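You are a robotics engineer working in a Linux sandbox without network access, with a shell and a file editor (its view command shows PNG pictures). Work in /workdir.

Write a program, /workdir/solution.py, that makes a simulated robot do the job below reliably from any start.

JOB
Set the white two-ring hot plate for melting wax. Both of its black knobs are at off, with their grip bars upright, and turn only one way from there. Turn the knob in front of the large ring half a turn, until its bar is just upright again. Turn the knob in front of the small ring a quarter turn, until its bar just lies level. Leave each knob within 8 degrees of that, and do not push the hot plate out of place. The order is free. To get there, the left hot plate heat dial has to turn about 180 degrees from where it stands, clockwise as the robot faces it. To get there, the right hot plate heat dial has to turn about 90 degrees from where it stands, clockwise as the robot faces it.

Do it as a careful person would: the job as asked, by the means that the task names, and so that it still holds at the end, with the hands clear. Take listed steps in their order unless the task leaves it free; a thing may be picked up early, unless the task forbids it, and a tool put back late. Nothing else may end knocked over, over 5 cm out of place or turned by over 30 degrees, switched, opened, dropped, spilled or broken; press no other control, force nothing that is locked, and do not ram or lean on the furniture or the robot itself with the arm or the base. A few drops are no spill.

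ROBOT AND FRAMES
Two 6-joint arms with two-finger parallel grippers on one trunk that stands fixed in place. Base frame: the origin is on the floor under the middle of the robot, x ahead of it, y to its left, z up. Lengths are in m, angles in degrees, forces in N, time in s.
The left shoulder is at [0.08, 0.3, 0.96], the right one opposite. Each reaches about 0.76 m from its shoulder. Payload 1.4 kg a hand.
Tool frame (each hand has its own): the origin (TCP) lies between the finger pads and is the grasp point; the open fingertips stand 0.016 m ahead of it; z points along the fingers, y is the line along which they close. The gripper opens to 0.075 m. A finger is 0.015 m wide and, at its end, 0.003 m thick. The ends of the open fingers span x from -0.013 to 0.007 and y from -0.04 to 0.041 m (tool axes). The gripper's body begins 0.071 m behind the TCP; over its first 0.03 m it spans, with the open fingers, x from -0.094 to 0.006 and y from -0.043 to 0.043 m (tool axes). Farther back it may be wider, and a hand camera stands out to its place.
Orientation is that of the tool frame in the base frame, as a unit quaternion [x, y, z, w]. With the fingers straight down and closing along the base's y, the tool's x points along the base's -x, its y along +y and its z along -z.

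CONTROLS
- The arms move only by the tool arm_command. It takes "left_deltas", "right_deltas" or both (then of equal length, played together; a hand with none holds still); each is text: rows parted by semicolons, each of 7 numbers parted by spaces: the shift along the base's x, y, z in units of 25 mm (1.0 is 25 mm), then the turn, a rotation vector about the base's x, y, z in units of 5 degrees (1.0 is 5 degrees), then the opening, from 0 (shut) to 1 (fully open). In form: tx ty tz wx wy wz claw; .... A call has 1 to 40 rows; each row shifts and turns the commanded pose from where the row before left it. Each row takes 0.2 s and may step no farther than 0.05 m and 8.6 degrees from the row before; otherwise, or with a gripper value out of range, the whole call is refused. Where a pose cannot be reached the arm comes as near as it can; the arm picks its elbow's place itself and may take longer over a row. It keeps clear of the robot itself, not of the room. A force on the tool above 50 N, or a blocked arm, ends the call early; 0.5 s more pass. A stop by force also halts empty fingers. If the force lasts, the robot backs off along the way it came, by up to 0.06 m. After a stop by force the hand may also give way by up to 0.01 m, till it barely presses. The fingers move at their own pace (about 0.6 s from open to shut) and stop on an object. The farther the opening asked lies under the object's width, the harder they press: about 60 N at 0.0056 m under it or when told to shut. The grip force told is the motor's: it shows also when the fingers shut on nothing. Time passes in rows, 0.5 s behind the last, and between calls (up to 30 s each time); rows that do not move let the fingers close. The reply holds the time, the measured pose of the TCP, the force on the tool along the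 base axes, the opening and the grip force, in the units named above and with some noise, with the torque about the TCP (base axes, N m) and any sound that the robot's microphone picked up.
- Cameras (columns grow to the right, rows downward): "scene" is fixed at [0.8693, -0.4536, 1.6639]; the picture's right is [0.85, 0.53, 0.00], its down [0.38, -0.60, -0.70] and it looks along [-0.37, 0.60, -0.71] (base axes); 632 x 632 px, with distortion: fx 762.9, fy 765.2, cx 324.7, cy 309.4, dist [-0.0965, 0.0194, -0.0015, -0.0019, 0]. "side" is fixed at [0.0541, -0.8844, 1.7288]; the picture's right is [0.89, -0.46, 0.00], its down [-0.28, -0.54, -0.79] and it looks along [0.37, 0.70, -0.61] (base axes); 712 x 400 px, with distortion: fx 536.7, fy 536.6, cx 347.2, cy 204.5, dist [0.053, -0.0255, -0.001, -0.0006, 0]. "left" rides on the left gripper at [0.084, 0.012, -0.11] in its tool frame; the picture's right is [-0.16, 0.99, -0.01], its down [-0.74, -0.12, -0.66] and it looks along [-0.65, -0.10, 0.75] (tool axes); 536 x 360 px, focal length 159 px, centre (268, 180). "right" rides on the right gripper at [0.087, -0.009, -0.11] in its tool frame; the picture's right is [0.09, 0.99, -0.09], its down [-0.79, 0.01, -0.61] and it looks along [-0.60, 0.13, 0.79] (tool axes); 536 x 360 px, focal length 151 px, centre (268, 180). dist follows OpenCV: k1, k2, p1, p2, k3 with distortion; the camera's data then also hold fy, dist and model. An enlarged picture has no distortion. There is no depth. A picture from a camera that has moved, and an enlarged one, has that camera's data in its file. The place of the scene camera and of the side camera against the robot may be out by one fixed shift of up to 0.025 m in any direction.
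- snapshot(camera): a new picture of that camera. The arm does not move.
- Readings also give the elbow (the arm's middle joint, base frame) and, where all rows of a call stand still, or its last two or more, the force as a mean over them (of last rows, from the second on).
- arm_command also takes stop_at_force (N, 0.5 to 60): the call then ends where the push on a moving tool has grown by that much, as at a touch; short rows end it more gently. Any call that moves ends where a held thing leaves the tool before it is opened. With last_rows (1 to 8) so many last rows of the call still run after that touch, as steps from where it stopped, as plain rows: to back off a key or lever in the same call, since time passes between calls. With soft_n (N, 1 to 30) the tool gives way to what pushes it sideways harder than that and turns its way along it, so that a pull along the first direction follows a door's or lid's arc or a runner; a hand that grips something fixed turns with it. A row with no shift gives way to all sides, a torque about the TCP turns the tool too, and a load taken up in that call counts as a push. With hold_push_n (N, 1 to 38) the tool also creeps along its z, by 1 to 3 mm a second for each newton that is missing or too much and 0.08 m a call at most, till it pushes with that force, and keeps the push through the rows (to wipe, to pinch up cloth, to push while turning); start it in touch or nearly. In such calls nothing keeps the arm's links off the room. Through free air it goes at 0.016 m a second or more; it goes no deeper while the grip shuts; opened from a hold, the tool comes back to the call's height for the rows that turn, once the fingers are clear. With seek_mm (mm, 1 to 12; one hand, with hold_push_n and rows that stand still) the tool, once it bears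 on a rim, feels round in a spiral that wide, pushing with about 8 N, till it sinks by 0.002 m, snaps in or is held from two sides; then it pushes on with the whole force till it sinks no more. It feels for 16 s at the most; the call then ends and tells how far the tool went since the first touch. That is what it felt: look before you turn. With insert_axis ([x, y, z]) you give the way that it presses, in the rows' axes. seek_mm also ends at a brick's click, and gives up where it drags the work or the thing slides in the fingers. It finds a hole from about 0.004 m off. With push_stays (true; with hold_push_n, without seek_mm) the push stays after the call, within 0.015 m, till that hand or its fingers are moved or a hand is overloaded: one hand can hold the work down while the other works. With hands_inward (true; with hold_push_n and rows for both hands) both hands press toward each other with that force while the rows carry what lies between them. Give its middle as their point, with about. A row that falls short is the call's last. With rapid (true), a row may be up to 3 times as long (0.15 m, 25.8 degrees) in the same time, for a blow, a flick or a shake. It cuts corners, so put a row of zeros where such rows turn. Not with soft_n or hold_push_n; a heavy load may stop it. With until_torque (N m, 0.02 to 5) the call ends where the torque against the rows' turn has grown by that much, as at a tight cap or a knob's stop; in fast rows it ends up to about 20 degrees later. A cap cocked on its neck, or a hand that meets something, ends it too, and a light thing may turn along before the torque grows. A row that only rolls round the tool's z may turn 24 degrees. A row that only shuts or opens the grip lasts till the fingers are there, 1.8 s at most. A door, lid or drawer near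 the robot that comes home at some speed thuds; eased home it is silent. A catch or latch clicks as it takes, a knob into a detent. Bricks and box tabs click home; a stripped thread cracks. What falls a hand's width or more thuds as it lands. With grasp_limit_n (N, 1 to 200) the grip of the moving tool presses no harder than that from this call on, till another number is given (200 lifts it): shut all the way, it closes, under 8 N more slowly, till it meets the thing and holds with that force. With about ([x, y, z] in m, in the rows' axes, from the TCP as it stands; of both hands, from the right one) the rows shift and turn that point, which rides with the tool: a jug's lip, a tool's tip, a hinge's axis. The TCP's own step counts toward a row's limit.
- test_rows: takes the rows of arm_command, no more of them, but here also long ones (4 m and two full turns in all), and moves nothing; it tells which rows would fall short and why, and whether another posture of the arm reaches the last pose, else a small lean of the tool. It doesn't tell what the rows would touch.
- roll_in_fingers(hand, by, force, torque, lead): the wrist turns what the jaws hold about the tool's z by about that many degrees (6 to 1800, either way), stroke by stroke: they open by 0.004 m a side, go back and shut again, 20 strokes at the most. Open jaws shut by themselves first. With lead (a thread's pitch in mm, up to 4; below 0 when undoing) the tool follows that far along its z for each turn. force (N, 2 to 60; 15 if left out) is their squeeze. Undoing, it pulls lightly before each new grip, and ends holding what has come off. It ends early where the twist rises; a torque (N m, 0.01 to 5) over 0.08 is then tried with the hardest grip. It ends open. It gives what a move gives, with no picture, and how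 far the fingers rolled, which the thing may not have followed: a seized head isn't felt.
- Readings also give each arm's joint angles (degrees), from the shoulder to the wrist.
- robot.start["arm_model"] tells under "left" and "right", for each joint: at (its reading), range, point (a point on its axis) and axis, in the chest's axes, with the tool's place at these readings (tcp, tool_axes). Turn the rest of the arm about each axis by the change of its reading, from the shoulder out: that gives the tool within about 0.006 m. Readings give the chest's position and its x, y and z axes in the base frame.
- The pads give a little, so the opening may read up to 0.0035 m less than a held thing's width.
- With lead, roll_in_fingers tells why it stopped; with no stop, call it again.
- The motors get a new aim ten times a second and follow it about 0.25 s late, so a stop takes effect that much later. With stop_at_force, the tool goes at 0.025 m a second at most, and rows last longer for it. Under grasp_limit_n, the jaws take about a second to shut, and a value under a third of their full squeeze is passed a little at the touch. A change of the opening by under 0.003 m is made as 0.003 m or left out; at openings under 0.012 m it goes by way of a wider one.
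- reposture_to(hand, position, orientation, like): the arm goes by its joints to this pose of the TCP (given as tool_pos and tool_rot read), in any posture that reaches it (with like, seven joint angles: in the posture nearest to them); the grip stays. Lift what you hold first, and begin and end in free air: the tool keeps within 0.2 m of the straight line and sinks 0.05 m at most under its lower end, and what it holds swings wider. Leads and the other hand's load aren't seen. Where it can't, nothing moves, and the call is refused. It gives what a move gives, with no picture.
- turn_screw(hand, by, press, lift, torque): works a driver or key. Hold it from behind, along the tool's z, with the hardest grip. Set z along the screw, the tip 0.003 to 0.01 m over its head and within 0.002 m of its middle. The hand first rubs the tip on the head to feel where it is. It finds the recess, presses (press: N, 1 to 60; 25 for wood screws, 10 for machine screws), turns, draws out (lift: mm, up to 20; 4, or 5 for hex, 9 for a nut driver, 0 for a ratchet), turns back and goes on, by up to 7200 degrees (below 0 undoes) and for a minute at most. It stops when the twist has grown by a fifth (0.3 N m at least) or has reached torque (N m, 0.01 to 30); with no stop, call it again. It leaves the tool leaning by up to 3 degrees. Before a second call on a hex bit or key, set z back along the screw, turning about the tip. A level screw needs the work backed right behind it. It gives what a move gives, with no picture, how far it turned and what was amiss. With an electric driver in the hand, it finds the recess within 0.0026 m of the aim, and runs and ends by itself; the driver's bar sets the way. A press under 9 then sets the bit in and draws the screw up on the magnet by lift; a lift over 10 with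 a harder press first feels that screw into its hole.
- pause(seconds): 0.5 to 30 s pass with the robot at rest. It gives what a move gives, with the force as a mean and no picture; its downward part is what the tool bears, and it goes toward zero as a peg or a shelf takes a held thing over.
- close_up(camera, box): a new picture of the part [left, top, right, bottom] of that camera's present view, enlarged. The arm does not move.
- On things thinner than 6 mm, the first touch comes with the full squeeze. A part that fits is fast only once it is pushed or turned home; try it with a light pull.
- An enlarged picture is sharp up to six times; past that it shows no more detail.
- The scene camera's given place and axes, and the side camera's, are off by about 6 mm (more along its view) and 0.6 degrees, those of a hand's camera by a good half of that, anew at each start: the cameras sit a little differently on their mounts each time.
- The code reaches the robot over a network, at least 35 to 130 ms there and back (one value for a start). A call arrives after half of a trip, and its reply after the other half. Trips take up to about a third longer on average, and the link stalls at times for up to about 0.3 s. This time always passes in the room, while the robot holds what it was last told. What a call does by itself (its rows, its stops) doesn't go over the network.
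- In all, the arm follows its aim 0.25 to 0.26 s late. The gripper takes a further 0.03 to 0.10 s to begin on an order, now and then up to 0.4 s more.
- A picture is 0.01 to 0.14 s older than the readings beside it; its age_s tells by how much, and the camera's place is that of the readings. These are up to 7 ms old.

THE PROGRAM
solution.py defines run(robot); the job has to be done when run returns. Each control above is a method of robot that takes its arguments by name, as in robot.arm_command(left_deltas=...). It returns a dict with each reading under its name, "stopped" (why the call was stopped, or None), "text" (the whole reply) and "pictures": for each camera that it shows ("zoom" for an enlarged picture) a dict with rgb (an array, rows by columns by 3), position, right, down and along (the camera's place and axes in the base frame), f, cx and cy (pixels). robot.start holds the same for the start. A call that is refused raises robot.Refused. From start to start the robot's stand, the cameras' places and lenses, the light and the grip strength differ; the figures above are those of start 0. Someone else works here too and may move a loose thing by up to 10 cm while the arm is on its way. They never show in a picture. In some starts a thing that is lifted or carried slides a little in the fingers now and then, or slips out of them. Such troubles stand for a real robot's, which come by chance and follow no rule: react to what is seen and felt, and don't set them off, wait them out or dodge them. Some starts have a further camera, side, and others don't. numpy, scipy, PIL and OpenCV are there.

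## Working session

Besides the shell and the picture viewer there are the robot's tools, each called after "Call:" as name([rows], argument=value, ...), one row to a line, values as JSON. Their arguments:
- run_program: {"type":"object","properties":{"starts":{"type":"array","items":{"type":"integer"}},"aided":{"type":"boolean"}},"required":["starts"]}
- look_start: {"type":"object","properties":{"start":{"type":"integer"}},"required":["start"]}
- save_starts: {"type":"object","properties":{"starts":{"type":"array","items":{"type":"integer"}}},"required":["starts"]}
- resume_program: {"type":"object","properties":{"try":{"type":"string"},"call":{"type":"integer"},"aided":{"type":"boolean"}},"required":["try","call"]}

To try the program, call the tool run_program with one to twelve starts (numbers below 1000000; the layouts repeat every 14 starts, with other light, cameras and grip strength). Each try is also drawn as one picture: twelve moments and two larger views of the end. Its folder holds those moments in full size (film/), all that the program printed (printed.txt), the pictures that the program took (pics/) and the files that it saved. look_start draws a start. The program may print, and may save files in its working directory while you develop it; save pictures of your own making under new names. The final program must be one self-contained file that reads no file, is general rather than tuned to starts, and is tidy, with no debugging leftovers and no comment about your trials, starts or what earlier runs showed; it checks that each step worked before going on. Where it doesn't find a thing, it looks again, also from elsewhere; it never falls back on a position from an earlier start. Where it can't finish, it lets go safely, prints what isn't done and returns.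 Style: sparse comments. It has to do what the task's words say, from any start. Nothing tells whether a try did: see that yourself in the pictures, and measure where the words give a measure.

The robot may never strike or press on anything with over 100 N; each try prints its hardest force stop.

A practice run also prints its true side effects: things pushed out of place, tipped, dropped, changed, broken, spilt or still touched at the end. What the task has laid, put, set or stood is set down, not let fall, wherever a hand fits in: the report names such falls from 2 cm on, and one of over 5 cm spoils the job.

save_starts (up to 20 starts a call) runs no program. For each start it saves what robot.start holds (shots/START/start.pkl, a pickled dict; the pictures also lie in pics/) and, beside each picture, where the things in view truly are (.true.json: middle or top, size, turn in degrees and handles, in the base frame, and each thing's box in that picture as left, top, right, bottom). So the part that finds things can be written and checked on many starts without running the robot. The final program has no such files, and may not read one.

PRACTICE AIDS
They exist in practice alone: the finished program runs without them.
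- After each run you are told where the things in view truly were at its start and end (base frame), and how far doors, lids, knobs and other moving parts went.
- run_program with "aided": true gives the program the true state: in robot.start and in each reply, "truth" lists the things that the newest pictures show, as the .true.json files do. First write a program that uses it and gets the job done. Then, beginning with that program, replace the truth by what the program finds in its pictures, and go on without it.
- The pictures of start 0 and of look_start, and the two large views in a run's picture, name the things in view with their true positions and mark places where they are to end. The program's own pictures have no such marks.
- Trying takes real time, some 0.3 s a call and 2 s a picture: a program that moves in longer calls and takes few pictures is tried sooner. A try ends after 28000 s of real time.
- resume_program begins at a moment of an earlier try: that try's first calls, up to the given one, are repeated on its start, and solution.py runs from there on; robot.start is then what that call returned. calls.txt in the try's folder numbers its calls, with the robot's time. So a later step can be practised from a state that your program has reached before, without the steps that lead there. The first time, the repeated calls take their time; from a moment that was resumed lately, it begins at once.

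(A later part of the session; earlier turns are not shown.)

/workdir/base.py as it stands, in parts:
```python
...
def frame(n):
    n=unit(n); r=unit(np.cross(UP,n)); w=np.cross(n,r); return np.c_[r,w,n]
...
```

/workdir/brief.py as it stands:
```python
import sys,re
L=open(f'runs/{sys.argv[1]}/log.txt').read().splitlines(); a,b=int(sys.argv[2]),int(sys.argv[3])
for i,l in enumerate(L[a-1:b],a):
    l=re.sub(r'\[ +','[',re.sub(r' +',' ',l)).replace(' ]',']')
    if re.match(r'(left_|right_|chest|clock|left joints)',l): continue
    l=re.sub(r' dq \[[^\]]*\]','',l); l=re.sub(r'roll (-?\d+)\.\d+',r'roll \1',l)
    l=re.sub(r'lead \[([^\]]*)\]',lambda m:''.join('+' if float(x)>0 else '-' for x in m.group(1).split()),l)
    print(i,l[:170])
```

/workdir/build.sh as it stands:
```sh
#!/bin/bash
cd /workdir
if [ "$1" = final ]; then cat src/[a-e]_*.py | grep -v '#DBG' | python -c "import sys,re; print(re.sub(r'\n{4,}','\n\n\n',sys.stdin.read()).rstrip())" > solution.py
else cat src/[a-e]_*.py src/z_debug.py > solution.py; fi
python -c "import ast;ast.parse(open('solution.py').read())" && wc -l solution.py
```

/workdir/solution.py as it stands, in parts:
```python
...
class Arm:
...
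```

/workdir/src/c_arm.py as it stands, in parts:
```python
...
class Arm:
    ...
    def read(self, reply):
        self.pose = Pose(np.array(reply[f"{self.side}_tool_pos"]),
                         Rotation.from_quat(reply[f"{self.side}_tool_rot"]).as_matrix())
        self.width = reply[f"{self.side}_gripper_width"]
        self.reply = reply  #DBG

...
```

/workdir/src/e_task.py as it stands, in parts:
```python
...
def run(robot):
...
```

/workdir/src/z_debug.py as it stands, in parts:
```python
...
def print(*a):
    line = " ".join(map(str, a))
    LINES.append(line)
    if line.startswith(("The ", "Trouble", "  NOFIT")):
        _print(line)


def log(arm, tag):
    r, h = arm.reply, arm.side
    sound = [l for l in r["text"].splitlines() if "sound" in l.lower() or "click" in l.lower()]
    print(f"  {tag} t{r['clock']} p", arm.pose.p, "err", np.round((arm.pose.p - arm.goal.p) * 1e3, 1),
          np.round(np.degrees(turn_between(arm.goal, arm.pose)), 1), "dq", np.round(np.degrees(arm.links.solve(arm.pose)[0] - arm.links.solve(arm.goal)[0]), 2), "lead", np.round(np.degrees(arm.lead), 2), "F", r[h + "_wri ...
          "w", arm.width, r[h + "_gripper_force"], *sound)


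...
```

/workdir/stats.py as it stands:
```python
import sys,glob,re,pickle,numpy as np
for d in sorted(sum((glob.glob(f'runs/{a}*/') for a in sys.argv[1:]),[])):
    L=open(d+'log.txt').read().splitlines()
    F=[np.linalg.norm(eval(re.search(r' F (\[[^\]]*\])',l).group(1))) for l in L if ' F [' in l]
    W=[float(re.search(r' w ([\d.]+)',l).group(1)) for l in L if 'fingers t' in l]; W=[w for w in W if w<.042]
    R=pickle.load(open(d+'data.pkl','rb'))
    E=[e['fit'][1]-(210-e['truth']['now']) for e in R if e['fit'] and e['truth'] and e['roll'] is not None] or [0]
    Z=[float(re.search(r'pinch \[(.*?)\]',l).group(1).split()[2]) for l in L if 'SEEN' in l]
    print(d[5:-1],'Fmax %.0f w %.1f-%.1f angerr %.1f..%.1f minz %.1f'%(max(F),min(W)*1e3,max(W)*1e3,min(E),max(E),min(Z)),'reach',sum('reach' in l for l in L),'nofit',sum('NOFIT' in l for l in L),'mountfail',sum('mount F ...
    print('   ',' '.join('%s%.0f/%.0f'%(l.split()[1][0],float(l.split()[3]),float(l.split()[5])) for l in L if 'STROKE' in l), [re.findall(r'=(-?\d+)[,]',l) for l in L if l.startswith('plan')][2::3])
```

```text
truly, at the end (base frame, m): left hot plate heat dial middle [0.653, 0.402, 0.95], turned to 29.0 degrees (shut 210.0, open 0.0); right hot plate heat dial middle [0.674, 0.173, 0.95], turned to 118.7 degrees (shut 210.0, open 0.0); kettle base middle [0.47, 0.333, 0.918], turned -85.0 degrees; kettle switch middle [0.449, -0.476, 0.929], turned to -0.0 degrees (shut 0.0, open 14.0); trivet middle [0.465, 0.016, 0.916], turned -139.0 degrees; kettle middle [0.543, -0.443, 1.005], turned -85.0 degrees; kettle base cord middle [0.448, 0.519, 0.938]; kettle base plug middle [0.448, 0.572, 1.057], turned 5.0 degrees; top craft drawer unit drawer middle [0.566, 0.294, 0.773], slid to 0.0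 (shut 0.0, open 0.475); scallop shell middle [0.697, -0.306, 0.916], turned -81.0 degrees; cockle shell middle [0.695, -0.374, 0.917], turned -69.0 degrees; wax pouring pitcher middle [0.822, 0.166, 1.055], turned -85.0 degrees; kitchen scale tare button middle [0.667, -0.119, 0.926], slid to -0.0 (shut 0.0, open 0.002); hot plate middle [0.804, 0.301, 0.949], turned -85.0 degrees; whelk shell middle [0.701, -0.426, 0.921], turned 70.0 degrees; left glassware cupboard door middle [0.412, -0.186, 0.488], turned to 0.0 degrees (shut 0.0, open 94.0)
truly, parts that move: left hot plate heat dial turns from 210 (shut) to 0 (open) degrees: 210 at the start, 29 to 210 on the way, 29 at the end; right hot plate heat dial turns from 210 (shut) to 0 (open) degrees: 210 at the start, 118.7 to 210 on the way, 118.7 at the end; kettle switch turns from 0 (shut) to 14 (open) degrees: -0 at the start, -0 to -0 on the way, -0 at the end; kitchen scale tare button slides from 0 (shut) to 2 (open) mm: -0 at the start, -0 to -0 on the way, -0 at the end; left glassware cupboard door turns from 0 (shut) to 94 (open) degrees: 0 at the start, 0 to 0 on the way, 0 at the end; top craft drawer unit drawer slides from 0 (shut) to 475 (open) mm: 0 at the start, 0 to 0 on the way, 0 at the end; second craft drawer unit drawer slides from 0 (shut) to 475 (open) mm: 0 at the start, 0 to 0 on the way, 0 at the end; desk fan speed dial turns from 0 (shut) to 120 (open) degrees: 0 at the start, 0 to 0 on the way, 0 at the end
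The left knob is turned by 181 degrees.
The right knob is turned by 91 degrees.

start 1017: the program ran to its end; ended at 193 s after 115 calls; force stops 0; side effects: none; picture: runs/018_start1017/film.png
truly, at the start (base frame, m): left hot plate heat dial middle [0.687, 0.247, 0.947], turned to 210.0 degrees (shut 210.0, open 0.0); right hot plate heat dial middle [0.683, 0.017, 0.947], turned to 210.0 degrees (shut 210.0, open 0.0); kettle base cord middle [0.497, 0.386, 0.935]; kettle base middle [0.498, 0.198, 0.915], turned -91.0 degrees; trivet middle [0.503, -0.122, 0.913], turned -140.0 degrees; kettle base plug middle [0.502, 0.438, 1.054], turned -1.0 degrees; top craft drawer unit drawer middle [0.589, 0.149, 0.77], slid to 0.0 (shut 0.0, open 0.475); kitchen scale tare button middle [0.653, -0.265, 0.923], slid to -0.0 (shut 0.0, open 0.002); kettle middle [0.484, -0.581, 1.002], turned -91.0 degrees; left glassware cupboard door middle [0.383, -0.311, 0.485], turned to 0.0 degrees (shut 0.0, open 94.0); scallop shell middle [0.653, -0.461, 0.914], turned -87.0 degrees; second craft drawer unit drawer middle [0.589, 0.149, 0.618], slid to 0.0 (shut 0.0, open 0.475); kettle lid middle [0.485, -0.553, 1.103], turned to -0.0 degrees (shut 0.0, open 82.0); kitchen scale middle [0.741, -0.212, 0.913], turned -92.0 degrees
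truly, at the end (base frame, m): left hot plate heat dial middle [0.687, 0.247, 0.947], turned to 29.8 degrees (shut 210.0, open 0.0); right hot plate heat dial middle [0.683, 0.017, 0.947], turned to 121.4 degrees (shut 210.0, open 0.0); kettle base middle [0.498, 0.198, 0.915], turned -91.0 degrees; kettle base plug middle [0.502, 0.438, 1.054], turned -1.0 degrees; kettle base cord middle [0.497, 0.386, 0.935]; trivet middle [0.503, -0.122, 0.913], turned -140.0 degrees; kitchen scale tare button middle [0.653, -0.265, 0.923], slid to -0.0 (shut 0.0, open 0.002); top craft drawer unit drawer middle [0.589, 0.149, 0.77], slid to 0.0 (shut 0.0, open 0.475); kettle middle [0.484, -0.581, 1.002], turned -91.0 degrees; left glassware cupboard door middle [0.383, -0.311, 0.485], turned to 0.0 degrees (shut 0.0, open 94.0); scallop shell middle [0.653, -0.461, 0.914], turned -87.0 degrees; kettle lid middle [0.485, -0.553, 1.103], turned to -0.0 degrees (shut 0.0, open 82.0); hot plate middle [0.826, 0.13, 0.946], turned -91.0 degrees; kitchen scale middle [0.741, -0.212, 0.913], turned -92.0 degrees; melting pan middle [0.917, 0.243, 1.046], turned -1.0 degrees
truly, parts that move: left hot plate heat dial turns from 210 (shut) to 0 (open) degrees: 210 at the start, 29.8 to 210 on the way, 29.8 at the end; right hot plate heat dial turns from 210 (shut) to 0 (open) degrees: 210 at the start, 121.4 to 210 on the way, 121.4 at the end; top craft drawer unit drawer slides from 0 (shut) to 475 (open) mm: 0 at the start, 0 to 0 on the way, 0 at the end; kitchen scale tare button slides from 0 (shut) to 2 (open) mm: -0 at the start, -0 to -0 on the way, -0 at the end; left glassware cupboard door turns from 0 (shut) to 94 (open) degrees: 0 at the start, 0 to 0 on the way, 0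 at the end; second craft drawer unit drawer slides from 0 (shut) to 475 (open) mm: 0 at the start, 0 to 0 on the way, 0 at the end; kettle lid turns from 0 (shut) to 82 (open) degrees: -0 at the start, -0 to -0 on the way, -0 at the end; desk fan speed dial turns from 0 (shut) to 120 (open) degrees: 0 at the start, 0 to 0 on the way, 0 at the end
The left knob is turned by 180 degrees.
The right knob is turned by 89 degrees.

start 1018: the program ran to its end; ended at 191 s after 115 calls; force stops 0; side effects: none; picture: runs/018_start1018/film.png
truly, at the start (base frame, m): left hot plate heat dial middle [0.699, 0.23, 0.959], turned to 210.0 degrees (shut 210.0, open 0.0); right hot plate heat dial middle [0.679, 0.001, 0.959], turned to 210.0 degrees (shut 210.0, open 0.0); kettle switch middle [0.34, -0.597, 0.937], turned to -0.0 degrees (shut 0.0, open 14.0); kettle middle [0.438, -0.582, 1.013], turned -95.0 degrees; kettle lid middle [0.441, -0.554, 1.114], turned to -0.0 degrees (shut 0.0, open 82.0); kettle base cord middle [0.518, 0.382, 0.946]; kettle base middle [0.507, 0.194, 0.927], turned -95.0 degrees; kettle base plug middle [0.528, 0.434, 1.065], turned -5.0 degrees; trivet middle [0.455, -0.04, 0.924], turned -152.0 degrees; cockle shell middle [0.601, -0.542, 0.926], turned -79.0 degrees; scallop shell middle [0.615, -0.477, 0.925], turned -91.0 degrees; whelk shell middle [0.597, -0.593, 0.928], turned 59.0 degrees; top craft drawer unit drawer middle [0.594, 0.139, 0.781], slid to 0.0 (shut 0.0, open 0.475); kitchen scale tare button middle [0.606, -0.293, 0.934], slid to -0.0 (shut 0.0, open 0.002); scallop shell middle [0.608, -0.65, 0.925], turned -140.0 degrees
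truly, at the end (base frame, m): left hot plate heat dial middle [0.699, 0.23, 0.959], turned to 28.7 degrees (shut 210.0, open 0.0); right hot plate heat dial middle [0.679, 0.001, 0.959], turned to 119.6 degrees (shut 210.0, open 0.0); kettle base middle [0.507, 0.194, 0.927], turned -95.0 degrees; kettle switch middle [0.34, -0.597, 0.937], turned to -0.0 degrees (shut 0.0, open 14.0); kettle base plug middle [0.528, 0.434, 1.065], turned -5.0 degrees; kettle base cord middle [0.518, 0.382, 0.946]; kettle middle [0.438, -0.582, 1.013], turned -95.0 degrees; kettle lid middle [0.441, -0.554, 1.114], turned to -0.0 degrees (shut 0.0, open 82.0); trivet middle [0.455, -0.04, 0.924], turned -152.0 degrees; top craft drawer unit drawer middle [0.594, 0.139, 0.781], slid to 0.0 (shut 0.0, open 0.475); cockle shell middle [0.601, -0.542, 0.926], turned -79.0 degrees; scallop shell middle [0.615, -0.477, 0.925], turned -91.0 degrees; whelk shell middle [0.597, -0.593, 0.928], turned 59.0 degrees; kitchen scale tare button middle [0.606, -0.293, 0.934], slid to -0.0 (shut 0.0, open 0.002); scallop shell middle [0.608, -0.65, 0.925], turned -140.0 degrees; hot plate middle [0.829, 0.103, 0.958], turned -95.0 degrees
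truly, parts that move: left hot plate heat dial turns from 210 (shut) to 0 (open) degrees: 210 at the start, 28.7 to 210 on the way, 28.7 at the end; right hot plate heat dial turns from 210 (shut) to 0 (open) degrees: 210 at the start, 119.6 to 210 on the way, 119.6 at the end; kettle switch turns from 0 (shut) to 14 (open) degrees: -0 at the start, -0 to -0 on the way, -0 at the end; kettle lid turns from 0 (shut) to 82 (open) degrees: -0 at the start, -0 to -0 on the way, -0 at the end; top craft drawer unit drawer slides from 0 (shut) to 475 (open) mm: 0 at the start, 0 to 0 on the way, 0 at the end; kitchen scale tare button slides from 0 (shut) to 2 (open) mm: -0 at the start, -0 to -0 on the way, -0 at the end; second craft drawer unit drawer slides from 0 (shut) to 475 (open) mm: 0 at the start, 0 to 0 on the way, 0 at the end; desk fan speed dial turns from 0 (shut) to 120 (open) degrees: 0 at the start, 0 to 0 on the way, 0 at the end
The left knob is turned by 181 degrees.
The right knob is turned by 90 degrees.

start 1020: the program ran to its end; ended at 172 s after 105 calls; force stops 0; side effects: none; picture: runs/018_start1020/film.png
truly, at the start (base frame, m): left hot plate heat dial middle [0.682, 0.25, 0.951], turned to 210.0 degrees (shut 210.0, open 0.0); right hot plate heat dial middle [0.678, 0.02, 0.951], turned to 210.0 degrees (shut 210.0, open 0.0); kettle base cord middle [0.492, 0.389, 0.938]; kettle base middle [0.493, 0.201, 0.919], turned -91.0 degrees; kettle switch middle [0.381, -0.6, 0.929], turned to -0.0 degrees (shut 0.0, open 14.0); kettle middle [0.478, -0.578, 1.005], turned -91.0 degrees; kettle base plug middle [0.497, 0.441, 1.057], turned -1.0 degrees; top craft drawer unit drawer middle [0.584, 0.152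, 0.773], slid to 0.0 (shut 0.0, open 0.475); kettle lid middle [0.479, -0.55, 1.106], turned to -0.0 degrees (shut 0.0, open 82.0); kitchen scale tare button middle [0.638, -0.27, 0.926], slid to -0.0 (shut 0.0, open 0.002); scallop shell middle [0.648, -0.459, 0.917], turned -87.0 degrees; cockle shell middle [0.638, -0.527, 0.918], turned -75.0 degrees; trivet middle [0.523, -0.062, 0.916], turned -80.0 degrees; whelk shell middle [0.638, -0.578, 0.921], turned 63.0 degrees; second craft drawer unit drawer middle [0.584, 0.152, 0.621], slid to 0.0 (shut 0.0, open 0.475); left glassware cupboard door middle [0.377, -0.308, 0.488], turned to 0.0 degrees (shut 0.0, open 94.0)
truly, at the end (base frame, m): left hot plate heat dial middle [0.682, 0.25, 0.951], turned to 29.1 degrees (shut 210.0, open 0.0); right hot plate heat dial middle [0.678, 0.02, 0.951], turned to 120.4 degrees (shut 210.0, open 0.0); kettle base middle [0.493, 0.201, 0.919], turned -91.0 degrees; kettle base plug middle [0.497, 0.441, 1.057], turned -1.0 degrees; kettle base cord middle [0.492, 0.389, 0.938]; kettle switch middle [0.381, -0.6, 0.929], turned to -0.0 degrees (shut 0.0, open 14.0); kettle middle [0.478, -0.578, 1.005], turned -91.0 degrees; kettle lid middle [0.479, -0.55, 1.106], turned to -0.0 degrees (shut 0.0, open 82.0); trivet middle [0.523, -0.062, 0.916], turned -80.0 degrees; top craft drawer unit drawer middle [0.584, 0.152, 0.773], slid to 0.0 (shut 0.0, open 0.475); kitchen scale tare button middle [0.638, -0.27, 0.926], slid to -0.0 (shut 0.0, open 0.002); scallop shell middle [0.648, -0.459, 0.917], turned -87.0 degrees; cockle shell middle [0.638, -0.527, 0.918], turned -75.0 degrees; whelk shell middle [0.638, -0.578, 0.921], turned 63.0 degrees; left glassware cupboard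 door middle [0.377, -0.308, 0.488], turned to 0.0 degrees (shut 0.0, open 94.0); whelk shell middle [0.71, -0.458, 0.922], turned -52.0 degrees
truly, parts that move: left hot plate heat dial turns from 210 (shut) to 0 (open) degrees: 210 at the start, 29.1 to 210 on the way, 29.1 at the end; right hot plate heat dial turns from 210 (shut) to 0 (open) degrees: 210 at the start, 120.4 to 210 on the way, 120.4 at the end; kettle switch turns from 0 (shut) to 14 (open) degrees: -0 at the start, -0 to -0 on the way, -0 at the end; top craft drawer unit drawer slides from 0 (shut) to 475 (open) mm: 0 at the start, 0 to 0 on the way, 0 at the end; kettle lid turns from 0 (shut) to 82 (open) degrees: -0 at the start, -0 to -0 on the way, -0 at the end; kitchen scale tare button slides from 0 (shut) to 2 (open) mm: -0 at the start, -0 to -0 on the way, -0 at the end; second craft drawer unit drawer slides from 0 (shut) to 475 (open) mm: 0 at the start, 0 to 0 on the way, 0 at the end; left glassware cupboard door turns from 0 (shut) to 94 (open) degrees: 0 at the start, 0 to 0 on the way, 0 at the end
The left knob is turned by 181 degrees.
The right knob is turned by 90 degrees.

start 1022: the program ran to its end; ended at 267 s after 172 calls; force stops 0; side effects: none; picture: runs/018_start1022/film.png
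truly, at the start (base frame, m): left hot plate heat dial middle [0.756, 0.195, 0.955], turned to 210.0 degrees (shut 210.0, open 0.0); right hot plate heat dial middle [0.732, -0.033, 0.955], turned to 210.0 degrees (shut 210.0, open 0.0); trivet middle [0.499, -0.165, 0.92], turned -135.0 degrees; kettle base cord middle [0.578, 0.35, 0.942]; kettle base middle [0.563, 0.163, 0.923], turned -96.0 degrees; kettle base plug middle [0.588, 0.402, 1.061], turned -6.0 degrees; kettle middle [0.481, -0.612, 1.009], turned -96.0 degrees; left glassware cupboard door middle [0.404, -0.334, 0.492], turned to 0.0 degrees (shut 0.0, open 94.0); top craft drawer unit drawer middle [0.649, 0.106, 0.777], slid to 0.0 (shut 0.0, open 0.475); cockle shell middle [0.649, -0.576, 0.923], turned -80.0 degrees
truly, at the end (base frame, m): left hot plate heat dial middle [0.756, 0.195, 0.955], turned to 30.4 degrees (shut 210.0, open 0.0); right hot plate heat dial middle [0.732, -0.033, 0.955], turned to 120.8 degrees (shut 210.0, open 0.0); trivet middle [0.499, -0.165, 0.92], turned -135.0 degrees; kettle base middle [0.563, 0.163, 0.923], turned -96.0 degrees; kettle base plug middle [0.588, 0.402, 1.061], turned -6.0 degrees; kettle base cord middle [0.578, 0.35, 0.942]; kitchen scale tare button middle [0.667, -0.318, 0.93], slid to -0.0 (shut 0.0, open 0.002); kettle lid middle [0.485, -0.584, 1.11], turned to -0.0 degrees (shut 0.0, open 82.0); kitchen scale middle [0.758, -0.272, 0.92], turned -96.0 degrees; kettle middle [0.481, -0.612, 1.009], turned -96.0 degrees; scallop shell middle [0.663, -0.513, 0.921], turned -92.0 degrees; cube of soft wax middle [0.784, -0.406, 0.924]
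truly, parts that move: left hot plate heat dial turns from 210 (shut) to 0 (open) degrees: 210 at the start, 30.3 to 210 on the way, 30.4 at the end; right hot plate heat dial turns from 210 (shut) to 0 (open) degrees: 210 at the start, 120.8 to 210 on the way, 120.8 at the end; left glassware cupboard door turns from 0 (shut) to 94 (open) degrees: 0 at the start, 0 to 0 on the way, 0 at the end; top craft drawer unit drawer slides from 0 (shut) to 475 (open) mm: 0 at the start, 0 to 0 on the way, 0 at the end; kitchen scale tare button slides from 0 (shut) to 2 (open) mm: -0 at the start, -0 to -0 on the way, -0 at the end; second craft drawer unit drawer slides from 0 (shut) to 475 (open) mm: 0 at the start, 0 to 0 on the way, 0 at the end; desk fan speed dial turns from 0 (shut) to 120 (open) degrees: 0 at the start, 0 to 0 on the way, 0 at the end; kettle lid turns from 0 (shut) to 82 (open) degrees: -0 at the start, -0 to -0 on the way, -0 at the end
The left knob is turned by 179 degrees.
The right knob is turned by 90 degrees.

start 1032: the program ran to its end; ended at 185 s after 115 calls; force stops 0; side effects: none; picture: runs/018_start1032/film.png
truly, at the start (base frame, m): left hot plate heat dial middle [0.699, 0.23, 0.959], turned to 210.0 degrees (shut 210.0, open 0.0); right hot plate heat dial middle [0.679, 0.001, 0.959], turned to 210.0 degrees (shut 210.0, open 0.0); kettle switch middle [0.34, -0.597, 0.937], turned to -0.0 degrees (shut 0.0, open 14.0); kettle middle [0.438, -0.582, 1.013], turned -95.0 degrees; kettle lid middle [0.441, -0.554, 1.114], turned to -0.0 degrees (shut 0.0, open 82.0); kettle base cord middle [0.518, 0.382, 0.946]; kettle base middle [0.507, 0.194, 0.927], turned -95.0 degrees; kettle base plug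 middle [0.528, 0.434, 1.065], turned -5.0 degrees; trivet middle [0.455, -0.04, 0.924], turned -152.0 degrees; scallop shell middle [0.615, -0.477, 0.925], turned -91.0 degrees; top craft drawer unit drawer middle [0.594, 0.139, 0.781], slid to 0.0 (shut 0.0, open 0.475); kitchen scale tare button middle [0.606, -0.293, 0.934], slid to -0.0 (shut 0.0, open 0.002)
truly, at the end (base frame, m): left hot plate heat dial middle [0.699, 0.23, 0.959], turned to 30.0 degrees (shut 210.0, open 0.0); right hot plate heat dial middle [0.679, 0.001, 0.959], turned to 120.3 degrees (shut 210.0, open 0.0); kettle base middle [0.507, 0.194, 0.927], turned -95.0 degrees; kettle switch middle [0.34, -0.597, 0.937], turned to -0.0 degrees (shut 0.0, open 14.0); kettle base plug middle [0.528, 0.434, 1.065], turned -5.0 degrees; kettle base cord middle [0.518, 0.382, 0.946]; kettle middle [0.438, -0.582, 1.013], turned -95.0 degrees; kettle lid middle [0.441, -0.554, 1.114], turned to -0.0 degrees (shut 0.0, open 82.0); trivet middle [0.455, -0.04, 0.924], turned -152.0 degrees; top craft drawer unit drawer middle [0.594, 0.139, 0.781], slid to 0.0 (shut 0.0, open 0.475); kitchen scale tare button middle [0.606, -0.293, 0.934], slid to -0.0 (shut 0.0, open 0.002); hot plate middle [0.829, 0.103, 0.958], turned -95.0 degrees
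truly, parts that move: left hot plate heat dial turns from 210 (shut) to 0 (open) degrees: 210 at the start, 30 to 210 on the way, 30 at the end; right hot plate heat dial turns from 210 (shut) to 0 (open) degrees: 210 at the start, 120.3 to 210 on the way, 120.3 at the end; kettle switch turns from 0 (shut) to 14 (open) degrees: -0 at the start, -0 to -0 on the way, -0 at the end; kettle lid turns from 0 (shut) to 82 (open) degrees: -0 at the start, -0 to -0 on the way, -0 at the end; top craft drawer unit drawer slides from 0 (shut) to 475 (open) mm: 0 at the start, 0 to 0 on the way, 0 at the end; kitchen scale tare button slides from 0 (shut) to 2 (open) mm: -0 at the start, -0 to -0 on the way, -0 at the end; second craft drawer unit drawer slides from 0 (shut) to 475 (open) mm: 0 at the start, 0 to 0 on the way, 0 at the end; desk fan speed dial turns from 0 (shut) to 120 (open) degrees: 0 at the start, 0 to 0 on the way, 0 at the end
The left knob is turned by 180 degrees.
The right knob is turned by 90 degrees.

start 1036: the program ran to its end; ended at 235 s after 156 calls; force stops 0; side effects: none; picture: runs/018_start1036/film.png
truly, at the start (base frame, m): left hot plate heat dial middle [0.756, 0.195, 0.955], turned to 210.0 degrees (shut 210.0, open 0.0); right hot plate heat dial middle [0.732, -0.033, 0.955], turned to 210.0 degrees (shut 210.0, open 0.0); trivet middle [0.499, -0.165, 0.92], turned -135.0 degrees; kettle base cord middle [0.578, 0.35, 0.942]; kettle base middle [0.563, 0.163, 0.923], turned -96.0 degrees; kettle base plug middle [0.588, 0.402, 1.061], turned -6.0 degrees; kettle middle [0.481, -0.612, 1.009], turned -96.0 degrees; kitchen scale tare button middle [0.667, -0.318, 0.93], slid to -0.0 (shut 0.0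, open 0.002); kettle lid middle [0.485, -0.584, 1.11], turned to -0.0 degrees (shut 0.0, open 82.0); left glassware cupboard door middle [0.404, -0.334, 0.492], turned to 0.0 degrees (shut 0.0, open 94.0); top craft drawer unit drawer middle [0.649, 0.106, 0.777], slid to 0.0 (shut 0.0, open 0.475); scallop shell middle [0.663, -0.513, 0.921], turned -92.0 degrees; cockle shell middle [0.649, -0.576, 0.923], turned -80.0 degrees
truly, at the end (base frame, m): left hot plate heat dial middle [0.756, 0.195, 0.955], turned to 30.9 degrees (shut 210.0, open 0.0); right hot plate heat dial middle [0.732, -0.033, 0.955], turned to 119.8 degrees (shut 210.0, open 0.0); trivet middle [0.499, -0.165, 0.92], turned -135.0 degrees; kettle base middle [0.563, 0.164, 0.923], turned -96.0 degrees; kettle base plug middle [0.588, 0.402, 1.061], turned -6.0 degrees; kettle base cord middle [0.578, 0.35, 0.942]; kitchen scale tare button middle [0.667, -0.318, 0.93], slid to -0.0 (shut 0.0, open 0.002); kettle lid middle [0.485, -0.584, 1.11], turned to -0.0 degrees (shut 0.0, open 82.0); kitchen scale middle [0.758, -0.272, 0.92], turned -96.0 degrees; kettle middle [0.481, -0.612, 1.009], turned -96.0 degrees; top craft drawer unit drawer middle [0.649, 0.106, 0.777], slid to 0.0 (shut 0.0, open 0.475); scallop shell middle [0.663, -0.513, 0.921], turned -92.0 degrees; cube of soft wax middle [0.784, -0.406, 0.924]
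truly, parts that move: left hot plate heat dial turns from 210 (shut) to 0 (open) degrees: 210 at the start, 30.9 to 210 on the way, 30.9 at the end; right hot plate heat dial turns from 210 (shut) to 0 (open) degrees: 210 at the start, 119.8 to 210 on the way, 119.8 at the end; kitchen scale tare button slides from 0 (shut) to 2 (open) mm: -0 at the start, -0 to -0 on the way, -0 at the end; kettle lid turns from 0 (shut) to 82 (open) degrees: -0 at the start, -0 to -0 on the way, -0 at the end; left glassware cupboard door turns from 0 (shut) to 94 (open) degrees: 0 at the start, 0 to 0 on the way, 0 at the end; top craft drawer unit drawer slides from 0 (shut) to 475 (open) mm: 0 at the start, 0 to 0 on the way, 0 at the end; second craft drawer unit drawer slides from 0 (shut) to 475 (open) mm: 0 at the start, 0 to 0 on the way, 0 at the end; desk fan speed dial turns from 0 (shut) to 120 (open) degrees: 0 at the start, 0 to 0 on the way, 0 at the end
The left knob is turned by 179 degrees.
The right knob is turned by 90 degrees.

start 1045: the program ran to its end; ended at 173 s after 105 calls; force stops 0; side effects: none; picture: runs/018_start1045/film.png
truly, at the start (base frame, m): left hot plate heat dial middle [0.687, 0.247, 0.947], turned to 210.0 degrees (shut 210.0, open 0.0); right hot plate heat dial middle [0.683, 0.017, 0.947], turned to 210.0 degrees (shut 210.0, open 0.0); kettle base cord middle [0.497, 0.386, 0.935]; kettle base middle [0.498, 0.198, 0.915], turned -91.0 degrees; trivet middle [0.503, -0.122, 0.913], turned -140.0 degrees; kettle base plug middle [0.502, 0.438, 1.054], turned -1.0 degrees; kettle switch middle [0.387, -0.603, 0.926], turned to -0.0 degrees (shut 0.0, open 14.0); kettle middle [0.484, -0.581,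 1.002], turned -91.0 degrees; top craft drawer unit drawer middle [0.589, 0.149, 0.77], slid to 0.0 (shut 0.0, open 0.475); kitchen scale tare button middle [0.653, -0.265, 0.923], slid to -0.0 (shut 0.0, open 0.002); kettle lid middle [0.485, -0.553, 1.103], turned to -0.0 degrees (shut 0.0, open 82.0); scallop shell middle [0.653, -0.461, 0.914], turned -87.0 degrees; left glassware cupboard door middle [0.383, -0.311, 0.485], turned to 0.0 degrees (shut 0.0, open 94.0); cockle shell middle [0.643, -0.531, 0.915], turned -75.0 degrees; second craft drawer unit drawer middle [0.589, 0.149, 0.618], slid to 0.0 (shut 0.0, open 0.475); whelk shell middle [0.716, -0.46, 0.92], turned -52.0 degrees
truly, at the end (base frame, m): left hot plate heat dial middle [0.687, 0.247, 0.947], turned to 28.0 degrees (shut 210.0, open 0.0); right hot plate heat dial middle [0.683, 0.017, 0.947], turned to 119.9 degrees (shut 210.0, open 0.0); kettle base middle [0.498, 0.198, 0.915], turned -91.0 degrees; kettle base plug middle [0.502, 0.438, 1.054], turned -1.0 degrees; kettle base cord middle [0.497, 0.386, 0.935]; trivet middle [0.503, -0.122, 0.913], turned -140.0 degrees; kettle switch middle [0.387, -0.603, 0.926], turned to -0.0 degrees (shut 0.0, open 14.0); kettle middle [0.484, -0.581, 1.002], turned -91.0 degrees; kitchen scale tare button middle [0.653, -0.265, 0.923], slid to -0.0 (shut 0.0, open 0.002); top craft drawer unit drawer middle [0.589, 0.149, 0.77], slid to 0.0 (shut 0.0, open 0.475); kettle lid middle [0.485, -0.553, 1.103], turned to -0.0 degrees (shut 0.0, open 82.0); scallop shell middle [0.653, -0.461, 0.914], turned -87.0 degrees; left glassware cupboard door middle [0.383, -0.311, 0.485], turned to 0.0 degrees (shut 0.0, open 94.0); cockle shell middle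 [0.643, -0.531, 0.915], turned -75.0 degrees; whelk shell middle [0.716, -0.46, 0.92], turned -52.0 degrees; whelk shell middle [0.643, -0.581, 0.918], turned 63.0 degrees
truly, parts that move: left hot plate heat dial turns from 210 (shut) to 0 (open) degrees: 210 at the start, 28 to 210 on the way, 28 at the end; right hot plate heat dial turns from 210 (shut) to 0 (open) degrees: 210 at the start, 119.9 to 210 on the way, 119.9 at the end; kettle switch turns from 0 (shut) to 14 (open) degrees: -0 at the start, -0 to -0 on the way, -0 at the end; top craft drawer unit drawer slides from 0 (shut) to 475 (open) mm: 0 at the start, 0 to 0 on the way, 0 at the end; kitchen scale tare button slides from 0 (shut) to 2 (open) mm: -0 at the start, -0 to -0 on the way, -0 at the end; kettle lid turns from 0 (shut) to 82 (open) degrees: -0 at the start, -0 to -0 on the way, -0 at the end; left glassware cupboard door turns from 0 (shut) to 94 (open) degrees: 0 at the start, 0 to 0 on the way, 0 at the end; second craft drawer unit drawer slides from 0 (shut) to 475 (open) mm: 0 at the start, 0 to 0 on the way, 0 at the end
The left knob is turned by 182 degrees.
The right knob is turned by 90 degrees.

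start 1050: the program ran to its end; ended at 254 s after 166 calls; force stops 0; side effects: none; picture: runs/018_start1050/film.png
truly, at the start (base frame, m): left hot plate heat dial middle [0.756, 0.195, 0.955], turned to 210.0 degrees (shut 210.0, open 0.0); right hot plate heat dial middle [0.732, -0.033, 0.955], turned to 210.0 degrees (shut 210.0, open 0.0); trivet middle [0.499, -0.165, 0.92], turned -135.0 degrees; kettle base cord middle [0.578, 0.35, 0.942]; kettle base middle [0.563, 0.163, 0.923], turned -96.0 degrees; kettle base plug middle [0.588, 0.402, 1.061], turned -6.0 degrees; kettle middle [0.481, -0.612, 1.009], turned -96.0 degrees; left glassware cupboard door middle [0.404, -0.334, 0.492], turned to 0.0 degrees (shut 0.0, open 94.0); top craft drawer unit drawer middle [0.649, 0.106, 0.777], slid to 0.0 (shut 0.0, open 0.475); cockle shell middle [0.649, -0.576, 0.923], turned -80.0 degrees
truly, at the end (base frame, m): left hot plate heat dial middle [0.756, 0.195, 0.955], turned to 30.9 degrees (shut 210.0, open 0.0); right hot plate heat dial middle [0.732, -0.033, 0.955], turned to 120.2 degrees (shut 210.0, open 0.0); trivet middle [0.499, -0.165, 0.92], turned -135.0 degrees; kettle base middle [0.563, 0.163, 0.923], turned -96.0 degrees; kettle base plug middle [0.588, 0.402, 1.061], turned -6.0 degrees; kettle base cord middle [0.578, 0.35, 0.942]; kitchen scale tare button middle [0.667, -0.318, 0.93], slid to -0.0 (shut 0.0, open 0.002); kitchen scale middle [0.758, -0.272, 0.92], turned -96.0 degrees; kettle middle [0.481, -0.612, 1.009], turned -96.0 degrees; scallop shell middle [0.663, -0.513, 0.921], turned -92.0 degrees; cube of soft wax middle [0.784, -0.406, 0.924]
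truly, parts that move: left hot plate heat dial turns from 210 (shut) to 0 (open) degrees: 210 at the start, 30.9 to 210 on the way, 30.9 at the end; right hot plate heat dial turns from 210 (shut) to 0 (open) degrees: 210 at the start, 120.2 to 210 on the way, 120.2 at the end; left glassware cupboard door turns from 0 (shut) to 94 (open) degrees: 0 at the start, 0 to 0 on the way, 0 at the end; top craft drawer unit drawer slides from 0 (shut) to 475 (open) mm: 0 at the start, 0 to 0 on the way, 0 at the end; kitchen scale tare button slides from 0 (shut) to 2 (open) mm: -0 at the start, -0 to -0 on the way, -0 at the end; second craft drawer unit drawer slides from 0 (shut) to 475 (open) mm: 0 at the start, 0 to 0 on the way, 0 at the end; desk fan speed dial turns from 0 (shut) to 120 (open) degrees: 0 at the start, 0 to 0 on the way, 0 at the end
The left knob is turned by 179 degrees.
The right knob is turned by 90 degrees.
```

```bash
cd /workdir; python stats.py 018; grep -h reach runs/018*/log.txt | cut -c1-250| head; cp -r src src_v3
```

```text
018_start1009 Fmax 10 w 32.7-33.3 angerr -1.7..0.3 minz 4.0 reach 0 nofit 0 mountfail 0 looks 2
    l65/69 l65/70 l40/40 r65/71 r20/19 [['34', '-25', '40'], ['32', '-60', '5']]
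018_start1010 Fmax 8 w 32.7-33.2 angerr -2.2..1.4 minz 5.0 reach 0 nofit 0 mountfail 0 looks 2
    l65/68 l65/69 l40/38 r50/47 r43/41 [['34', '-25', '40'], ['31', '-60', '-10']]
018_start1013 Fmax 12 w 33.1-33.4 angerr -1.4..0.9 minz 3.0 reach 0 nofit 0 mountfail 0 looks 2
    l65/70 l65/70 l40/40 r45/45 r45/46 [['34', '-25', '40'], ['30', '-60', '-15']]
018_start1014 Fmax 12 w 32.9-33.6 angerr -1.1..0.5 minz 4.3 reach 0 nofit 0 mountfail 0 looks 2
    l65/69 l65/70 l40/41 r65/70 r20/21 [['34', '-25', '40'], ['32', '-45', '20']]
018_start1017 Fmax 13 w 32.7-33.3 angerr -1.7..0.6 minz 4.4 reach 0 nofit 0 mountfail 0 looks 2
    l65/69 l65/70 l40/40 r30/27 r30/30 r30/30 r4/4 [['34', '-25', '40'], ['30', '-60', '-30']]
018_start1018 Fmax 14 w 32.8-33.4 angerr -1.5..0.2 minz 5.0 reach 0 nofit 0 mountfail 0 looks 2
    l65/69 l65/70 l40/41 r25/24 r25/24 r25/21 r21/21 [['32', '-25', '40'], ['30', '-60', '-35']]
018_start1020 Fmax 15 w 33.0-33.4 angerr -1.4..0.6 minz 3.9 reach 0 nofit 0 mountfail 0 looks 2
    l65/69 l65/70 l40/41 r35/35 r35/37 r19/19 [['34', '-25', '40'], ['31', '-60', '-25']]
018_start1022 Fmax 17 w 32.6-33.2 angerr -1.7..3.9 minz 0.9 reach 0 nofit 0 mountfail 0 looks 2
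    l30/29 l30/25 l30/27 l30/26 l30/22 l30/27 l11/9 r30/30 r30/30 r30/31 [['20', '50', '80'], ['30', '50', '80']]
018_start1032 Fmax 18 w 32.8-33.3 angerr -1.9..1.2 minz 4.8 reach 0 nofit 0 mountfail 0 looks 2
    l65/68 l65/69 l40/39 r25/24 r25/25 r25/19 r20/20 [['32', '-25', '40'], ['30', '-60', '-35']]
018_start1036 Fmax 18 w 32.5-33.3 angerr -1.8..1.4 minz 1.2 reach 0 nofit 0 mountfail 0 looks 2
    l35/32 l35/34 l35/32 l35/34 l35/32 l7/6 r30/31 r30/31 r30/29 [['20', '45', '80'], ['31', '50', '80']]
018_start1045 Fmax 13 w 32.9-33.1 angerr -1.2..0.4 minz 5.0 reach 0 nofit 0 mountfail 0 looks 2
    l65/69 l65/70 l40/42 r30/30 r30/30 r30/30 [['34', '-25', '40'], ['30', '-60', '-30']]
018_start1050 Fmax 12 w 32.3-33.3 angerr -2.1..2.2 minz 3.7 reach 0 nofit 0 mountfail 0 looks 2
    l30/24 l30/28 l30/28 l30/27 l30/23 l30/26 l12/12 r30/30 r30/30 r30/29 [['19', '50', '80'], ['30', '50', '80']]
```

```bash
cd /workdir && python - <<'E'
import re,subprocess
for r in('018_start1022','018_start1036'):
    L=open(f'runs/{r}/log.txt').read().splitlines()
    for i,l in enumerate(L):
        if 'SEEN' in l and float(re.search(r'pinch \[(.*?)\]',l).group(1).split()[2])<2.2:
            print(r); print(subprocess.run(['python','brief.py',r,str(i-4),str(i+5)],capture_output=True,text=True).stdout)
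E
```

```text
018_start1022
108  SEEN 35 left roll 50 angle 168.5 moved [1.8 0.5 0.1] [0.3 -0.3 -0.1] pinch [-2.9 -1.4 14.6] (26, 23, 22, 6)
109 LINED 0.005
110  move t132.7 p [0.7492 0.2006 0.9526] err [-0.1 0.7 2.5] [-0. -0.4 -0.1] ++-+++ F [-7.9, 1.8, 0.5] [-0.05, -0.05, 0.05] w 0.0482 0.0
111  SEEN 36 left roll 50 angle 168.8 moved [-0.2 0.8 0.6] [0. 0.1 -0.] pinch [-0.5 1.7 9.3] (24, 23, 22, 6)
112  move t134.8 p [0.7523 0.2002 0.9496] err [1.3 0.4 -0.9] [0.1 -0.1 0.3] ++-+-- F [-8.5, 3.0, -0.9] [0.0, -0.03, -0.01] w 0.0482 0.1
113  SEEN 37 left roll 50 angle 167.2 moved [-1.9 1.9 4.6] [0.9 0.1 0.1] pinch [1.3 -2.5 0.9] (24, 23, 22, 4)
114  move t137.6 p [0.75 0.2011 0.9525] err [0.1 -0.8 0.] [-0.1 0.1 -0.3] ++-+++ F [-9.1, 1.8, -0.4] [-0.04, -0.11, 0.06] w 0.0482 0.0
115  SEEN 38 left roll 50 angle 168.7 moved [-0.1 -2. -4.8] [-1. 0.1 -0.1] pinch [0.9 1.9 8.7] (24, 23, 21, 6)
116  move t139.8 p [0.751 0.2028 0.9514] err [-0.6 1.1 0.9] [-0.1 0.1 0.1] ++-+-- F [-11.4, 2.1, -0.1] [0.04, -0.08, 0.05] w 0.0482 0.1
117  SEEN 39 left roll 50 angle 168.9 moved [-1.7 1.3 2.2] [0.2 0.2 0.1] pinch [0.6 -0.6 5.4] (26, 23, 21, 6)

018_start1036
95  move t112.5 p [0.7489 0.1984 0.9497] err [0.1 -1.9 -1.9] [-0.4 -0. -0.] ++-++- F [-7.9, 3.4, -0.6] [-0.02, -0.04, 0.02] w 0.0478 0.0
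96  SEEN 31 left roll 45 angle 171.9 moved [-1.2 0.9 2.5] [0.3 0. 0.1] pinch [3.1 -2.6 4.7] (26, 23, 21, 4)
97  move t114.9 p [0.7483 0.2024 0.9544] err [-1. 0.9 2.1] [0.3 0. -0.5] ++-+++ F [-7.7, 1.8, -0.4] [-0.02, -0.07, 0.01] w 0.0478 0.1
98  SEEN 32 left roll 45 angle 172.6 moved [-2.2 -0.6 -2.5] [-0.2 0.2 -0.] pinch [1.5 2.5 9.1] (27, 23, 21, 6)
99  move t116.9 p [0.7509 0.2042 0.9503] err [0.9 0.7 -1.3] [-0.1 0.4 0.5] ++-+-- F [-5.4, 2.5, -0.6] [-0.04, -0.07, 0.0] w 0.0478 0.0
100  SEEN 33 left roll 45 angle 172.2 moved [-2.3 2.5 4.7] [0.5 0.4 0.1] pinch [1.4 -3.7 1.2] (26, 23, 22, 4)
101  move t119.6 p [0.7483 0.2049 0.9555] err [-0.8 -0.9 1.3] [0.3 -0.5 -0.3] ++-+++ F [-8.2, 1.6, 0.1] [-0.03, -0.04, 0.01] w 0.0478 0.0
102  SEEN 34 left roll 45 angle 172.6 moved [3.3 -3.4 -5.5] [-0.6 -0.5 -0.2] pinch [-2.1 4.5 10.5] (27, 23, 21, 6)
103  move t121.8 p [0.7503 0.2027 0.9505] err [0.2 0.1 -0.3] [-0.1 0.1 0.2] ++-++- F [-6.8, 1.9, -0.7] [0.0, -0.01, 0.04] w 0.0478 0.0
104  SEEN 35 left roll 45 angle 172.7 moved [-0.5 2.5 3.] [0.1 0.2 0.1] pinch [0.3 -2.7 4.3] (25, 23, 22, 6)
```

```bash
cd /workdir && ./build.sh && cat >> solution.py <<'E'


import inspect
COUNT = {}
def hit(key, *ns):
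    COUNT[key] = COUNT.get(key, 0) + 1
    return COUNT[key] in ns
_follow, _pair, _fit, _mount = Arm.follow, knob_pair, fit_knob, mount_error
def follow(self, goals, **o):
    names = [f.function for f in inspect.stack()[1:4]]
    if names[0] == "move" and (names[1] == "twist" and hit("twist", 2) or names[1] == "face" and hit("face", 1)):
        o["stop_at_force"] = 0.5
    _follow(self, goals, **o)
Arm.follow = follow
def knob_pair(v):
    r = _pair(v)
    print("pair", r and [k.p for k in r])
    return None if hit("pair", 1, 3, 4, 6, 7, 8) else r
def fit_knob(v, g, strict):
    if strict and any(f.frame.f_locals.get("knob") is not None and getattr(f.frame.f_locals["knob"], "name", "") == "right" for f in inspect.stack()[1:2]) and hit("fit", 5, 6):
        return None
    return _fit(v, g, strict)
def mount_error(*a):
    r = _mount(*a)
    return None if hit("mount", 1, 2, 3) else r
E
```

```text
770 solution.py
```

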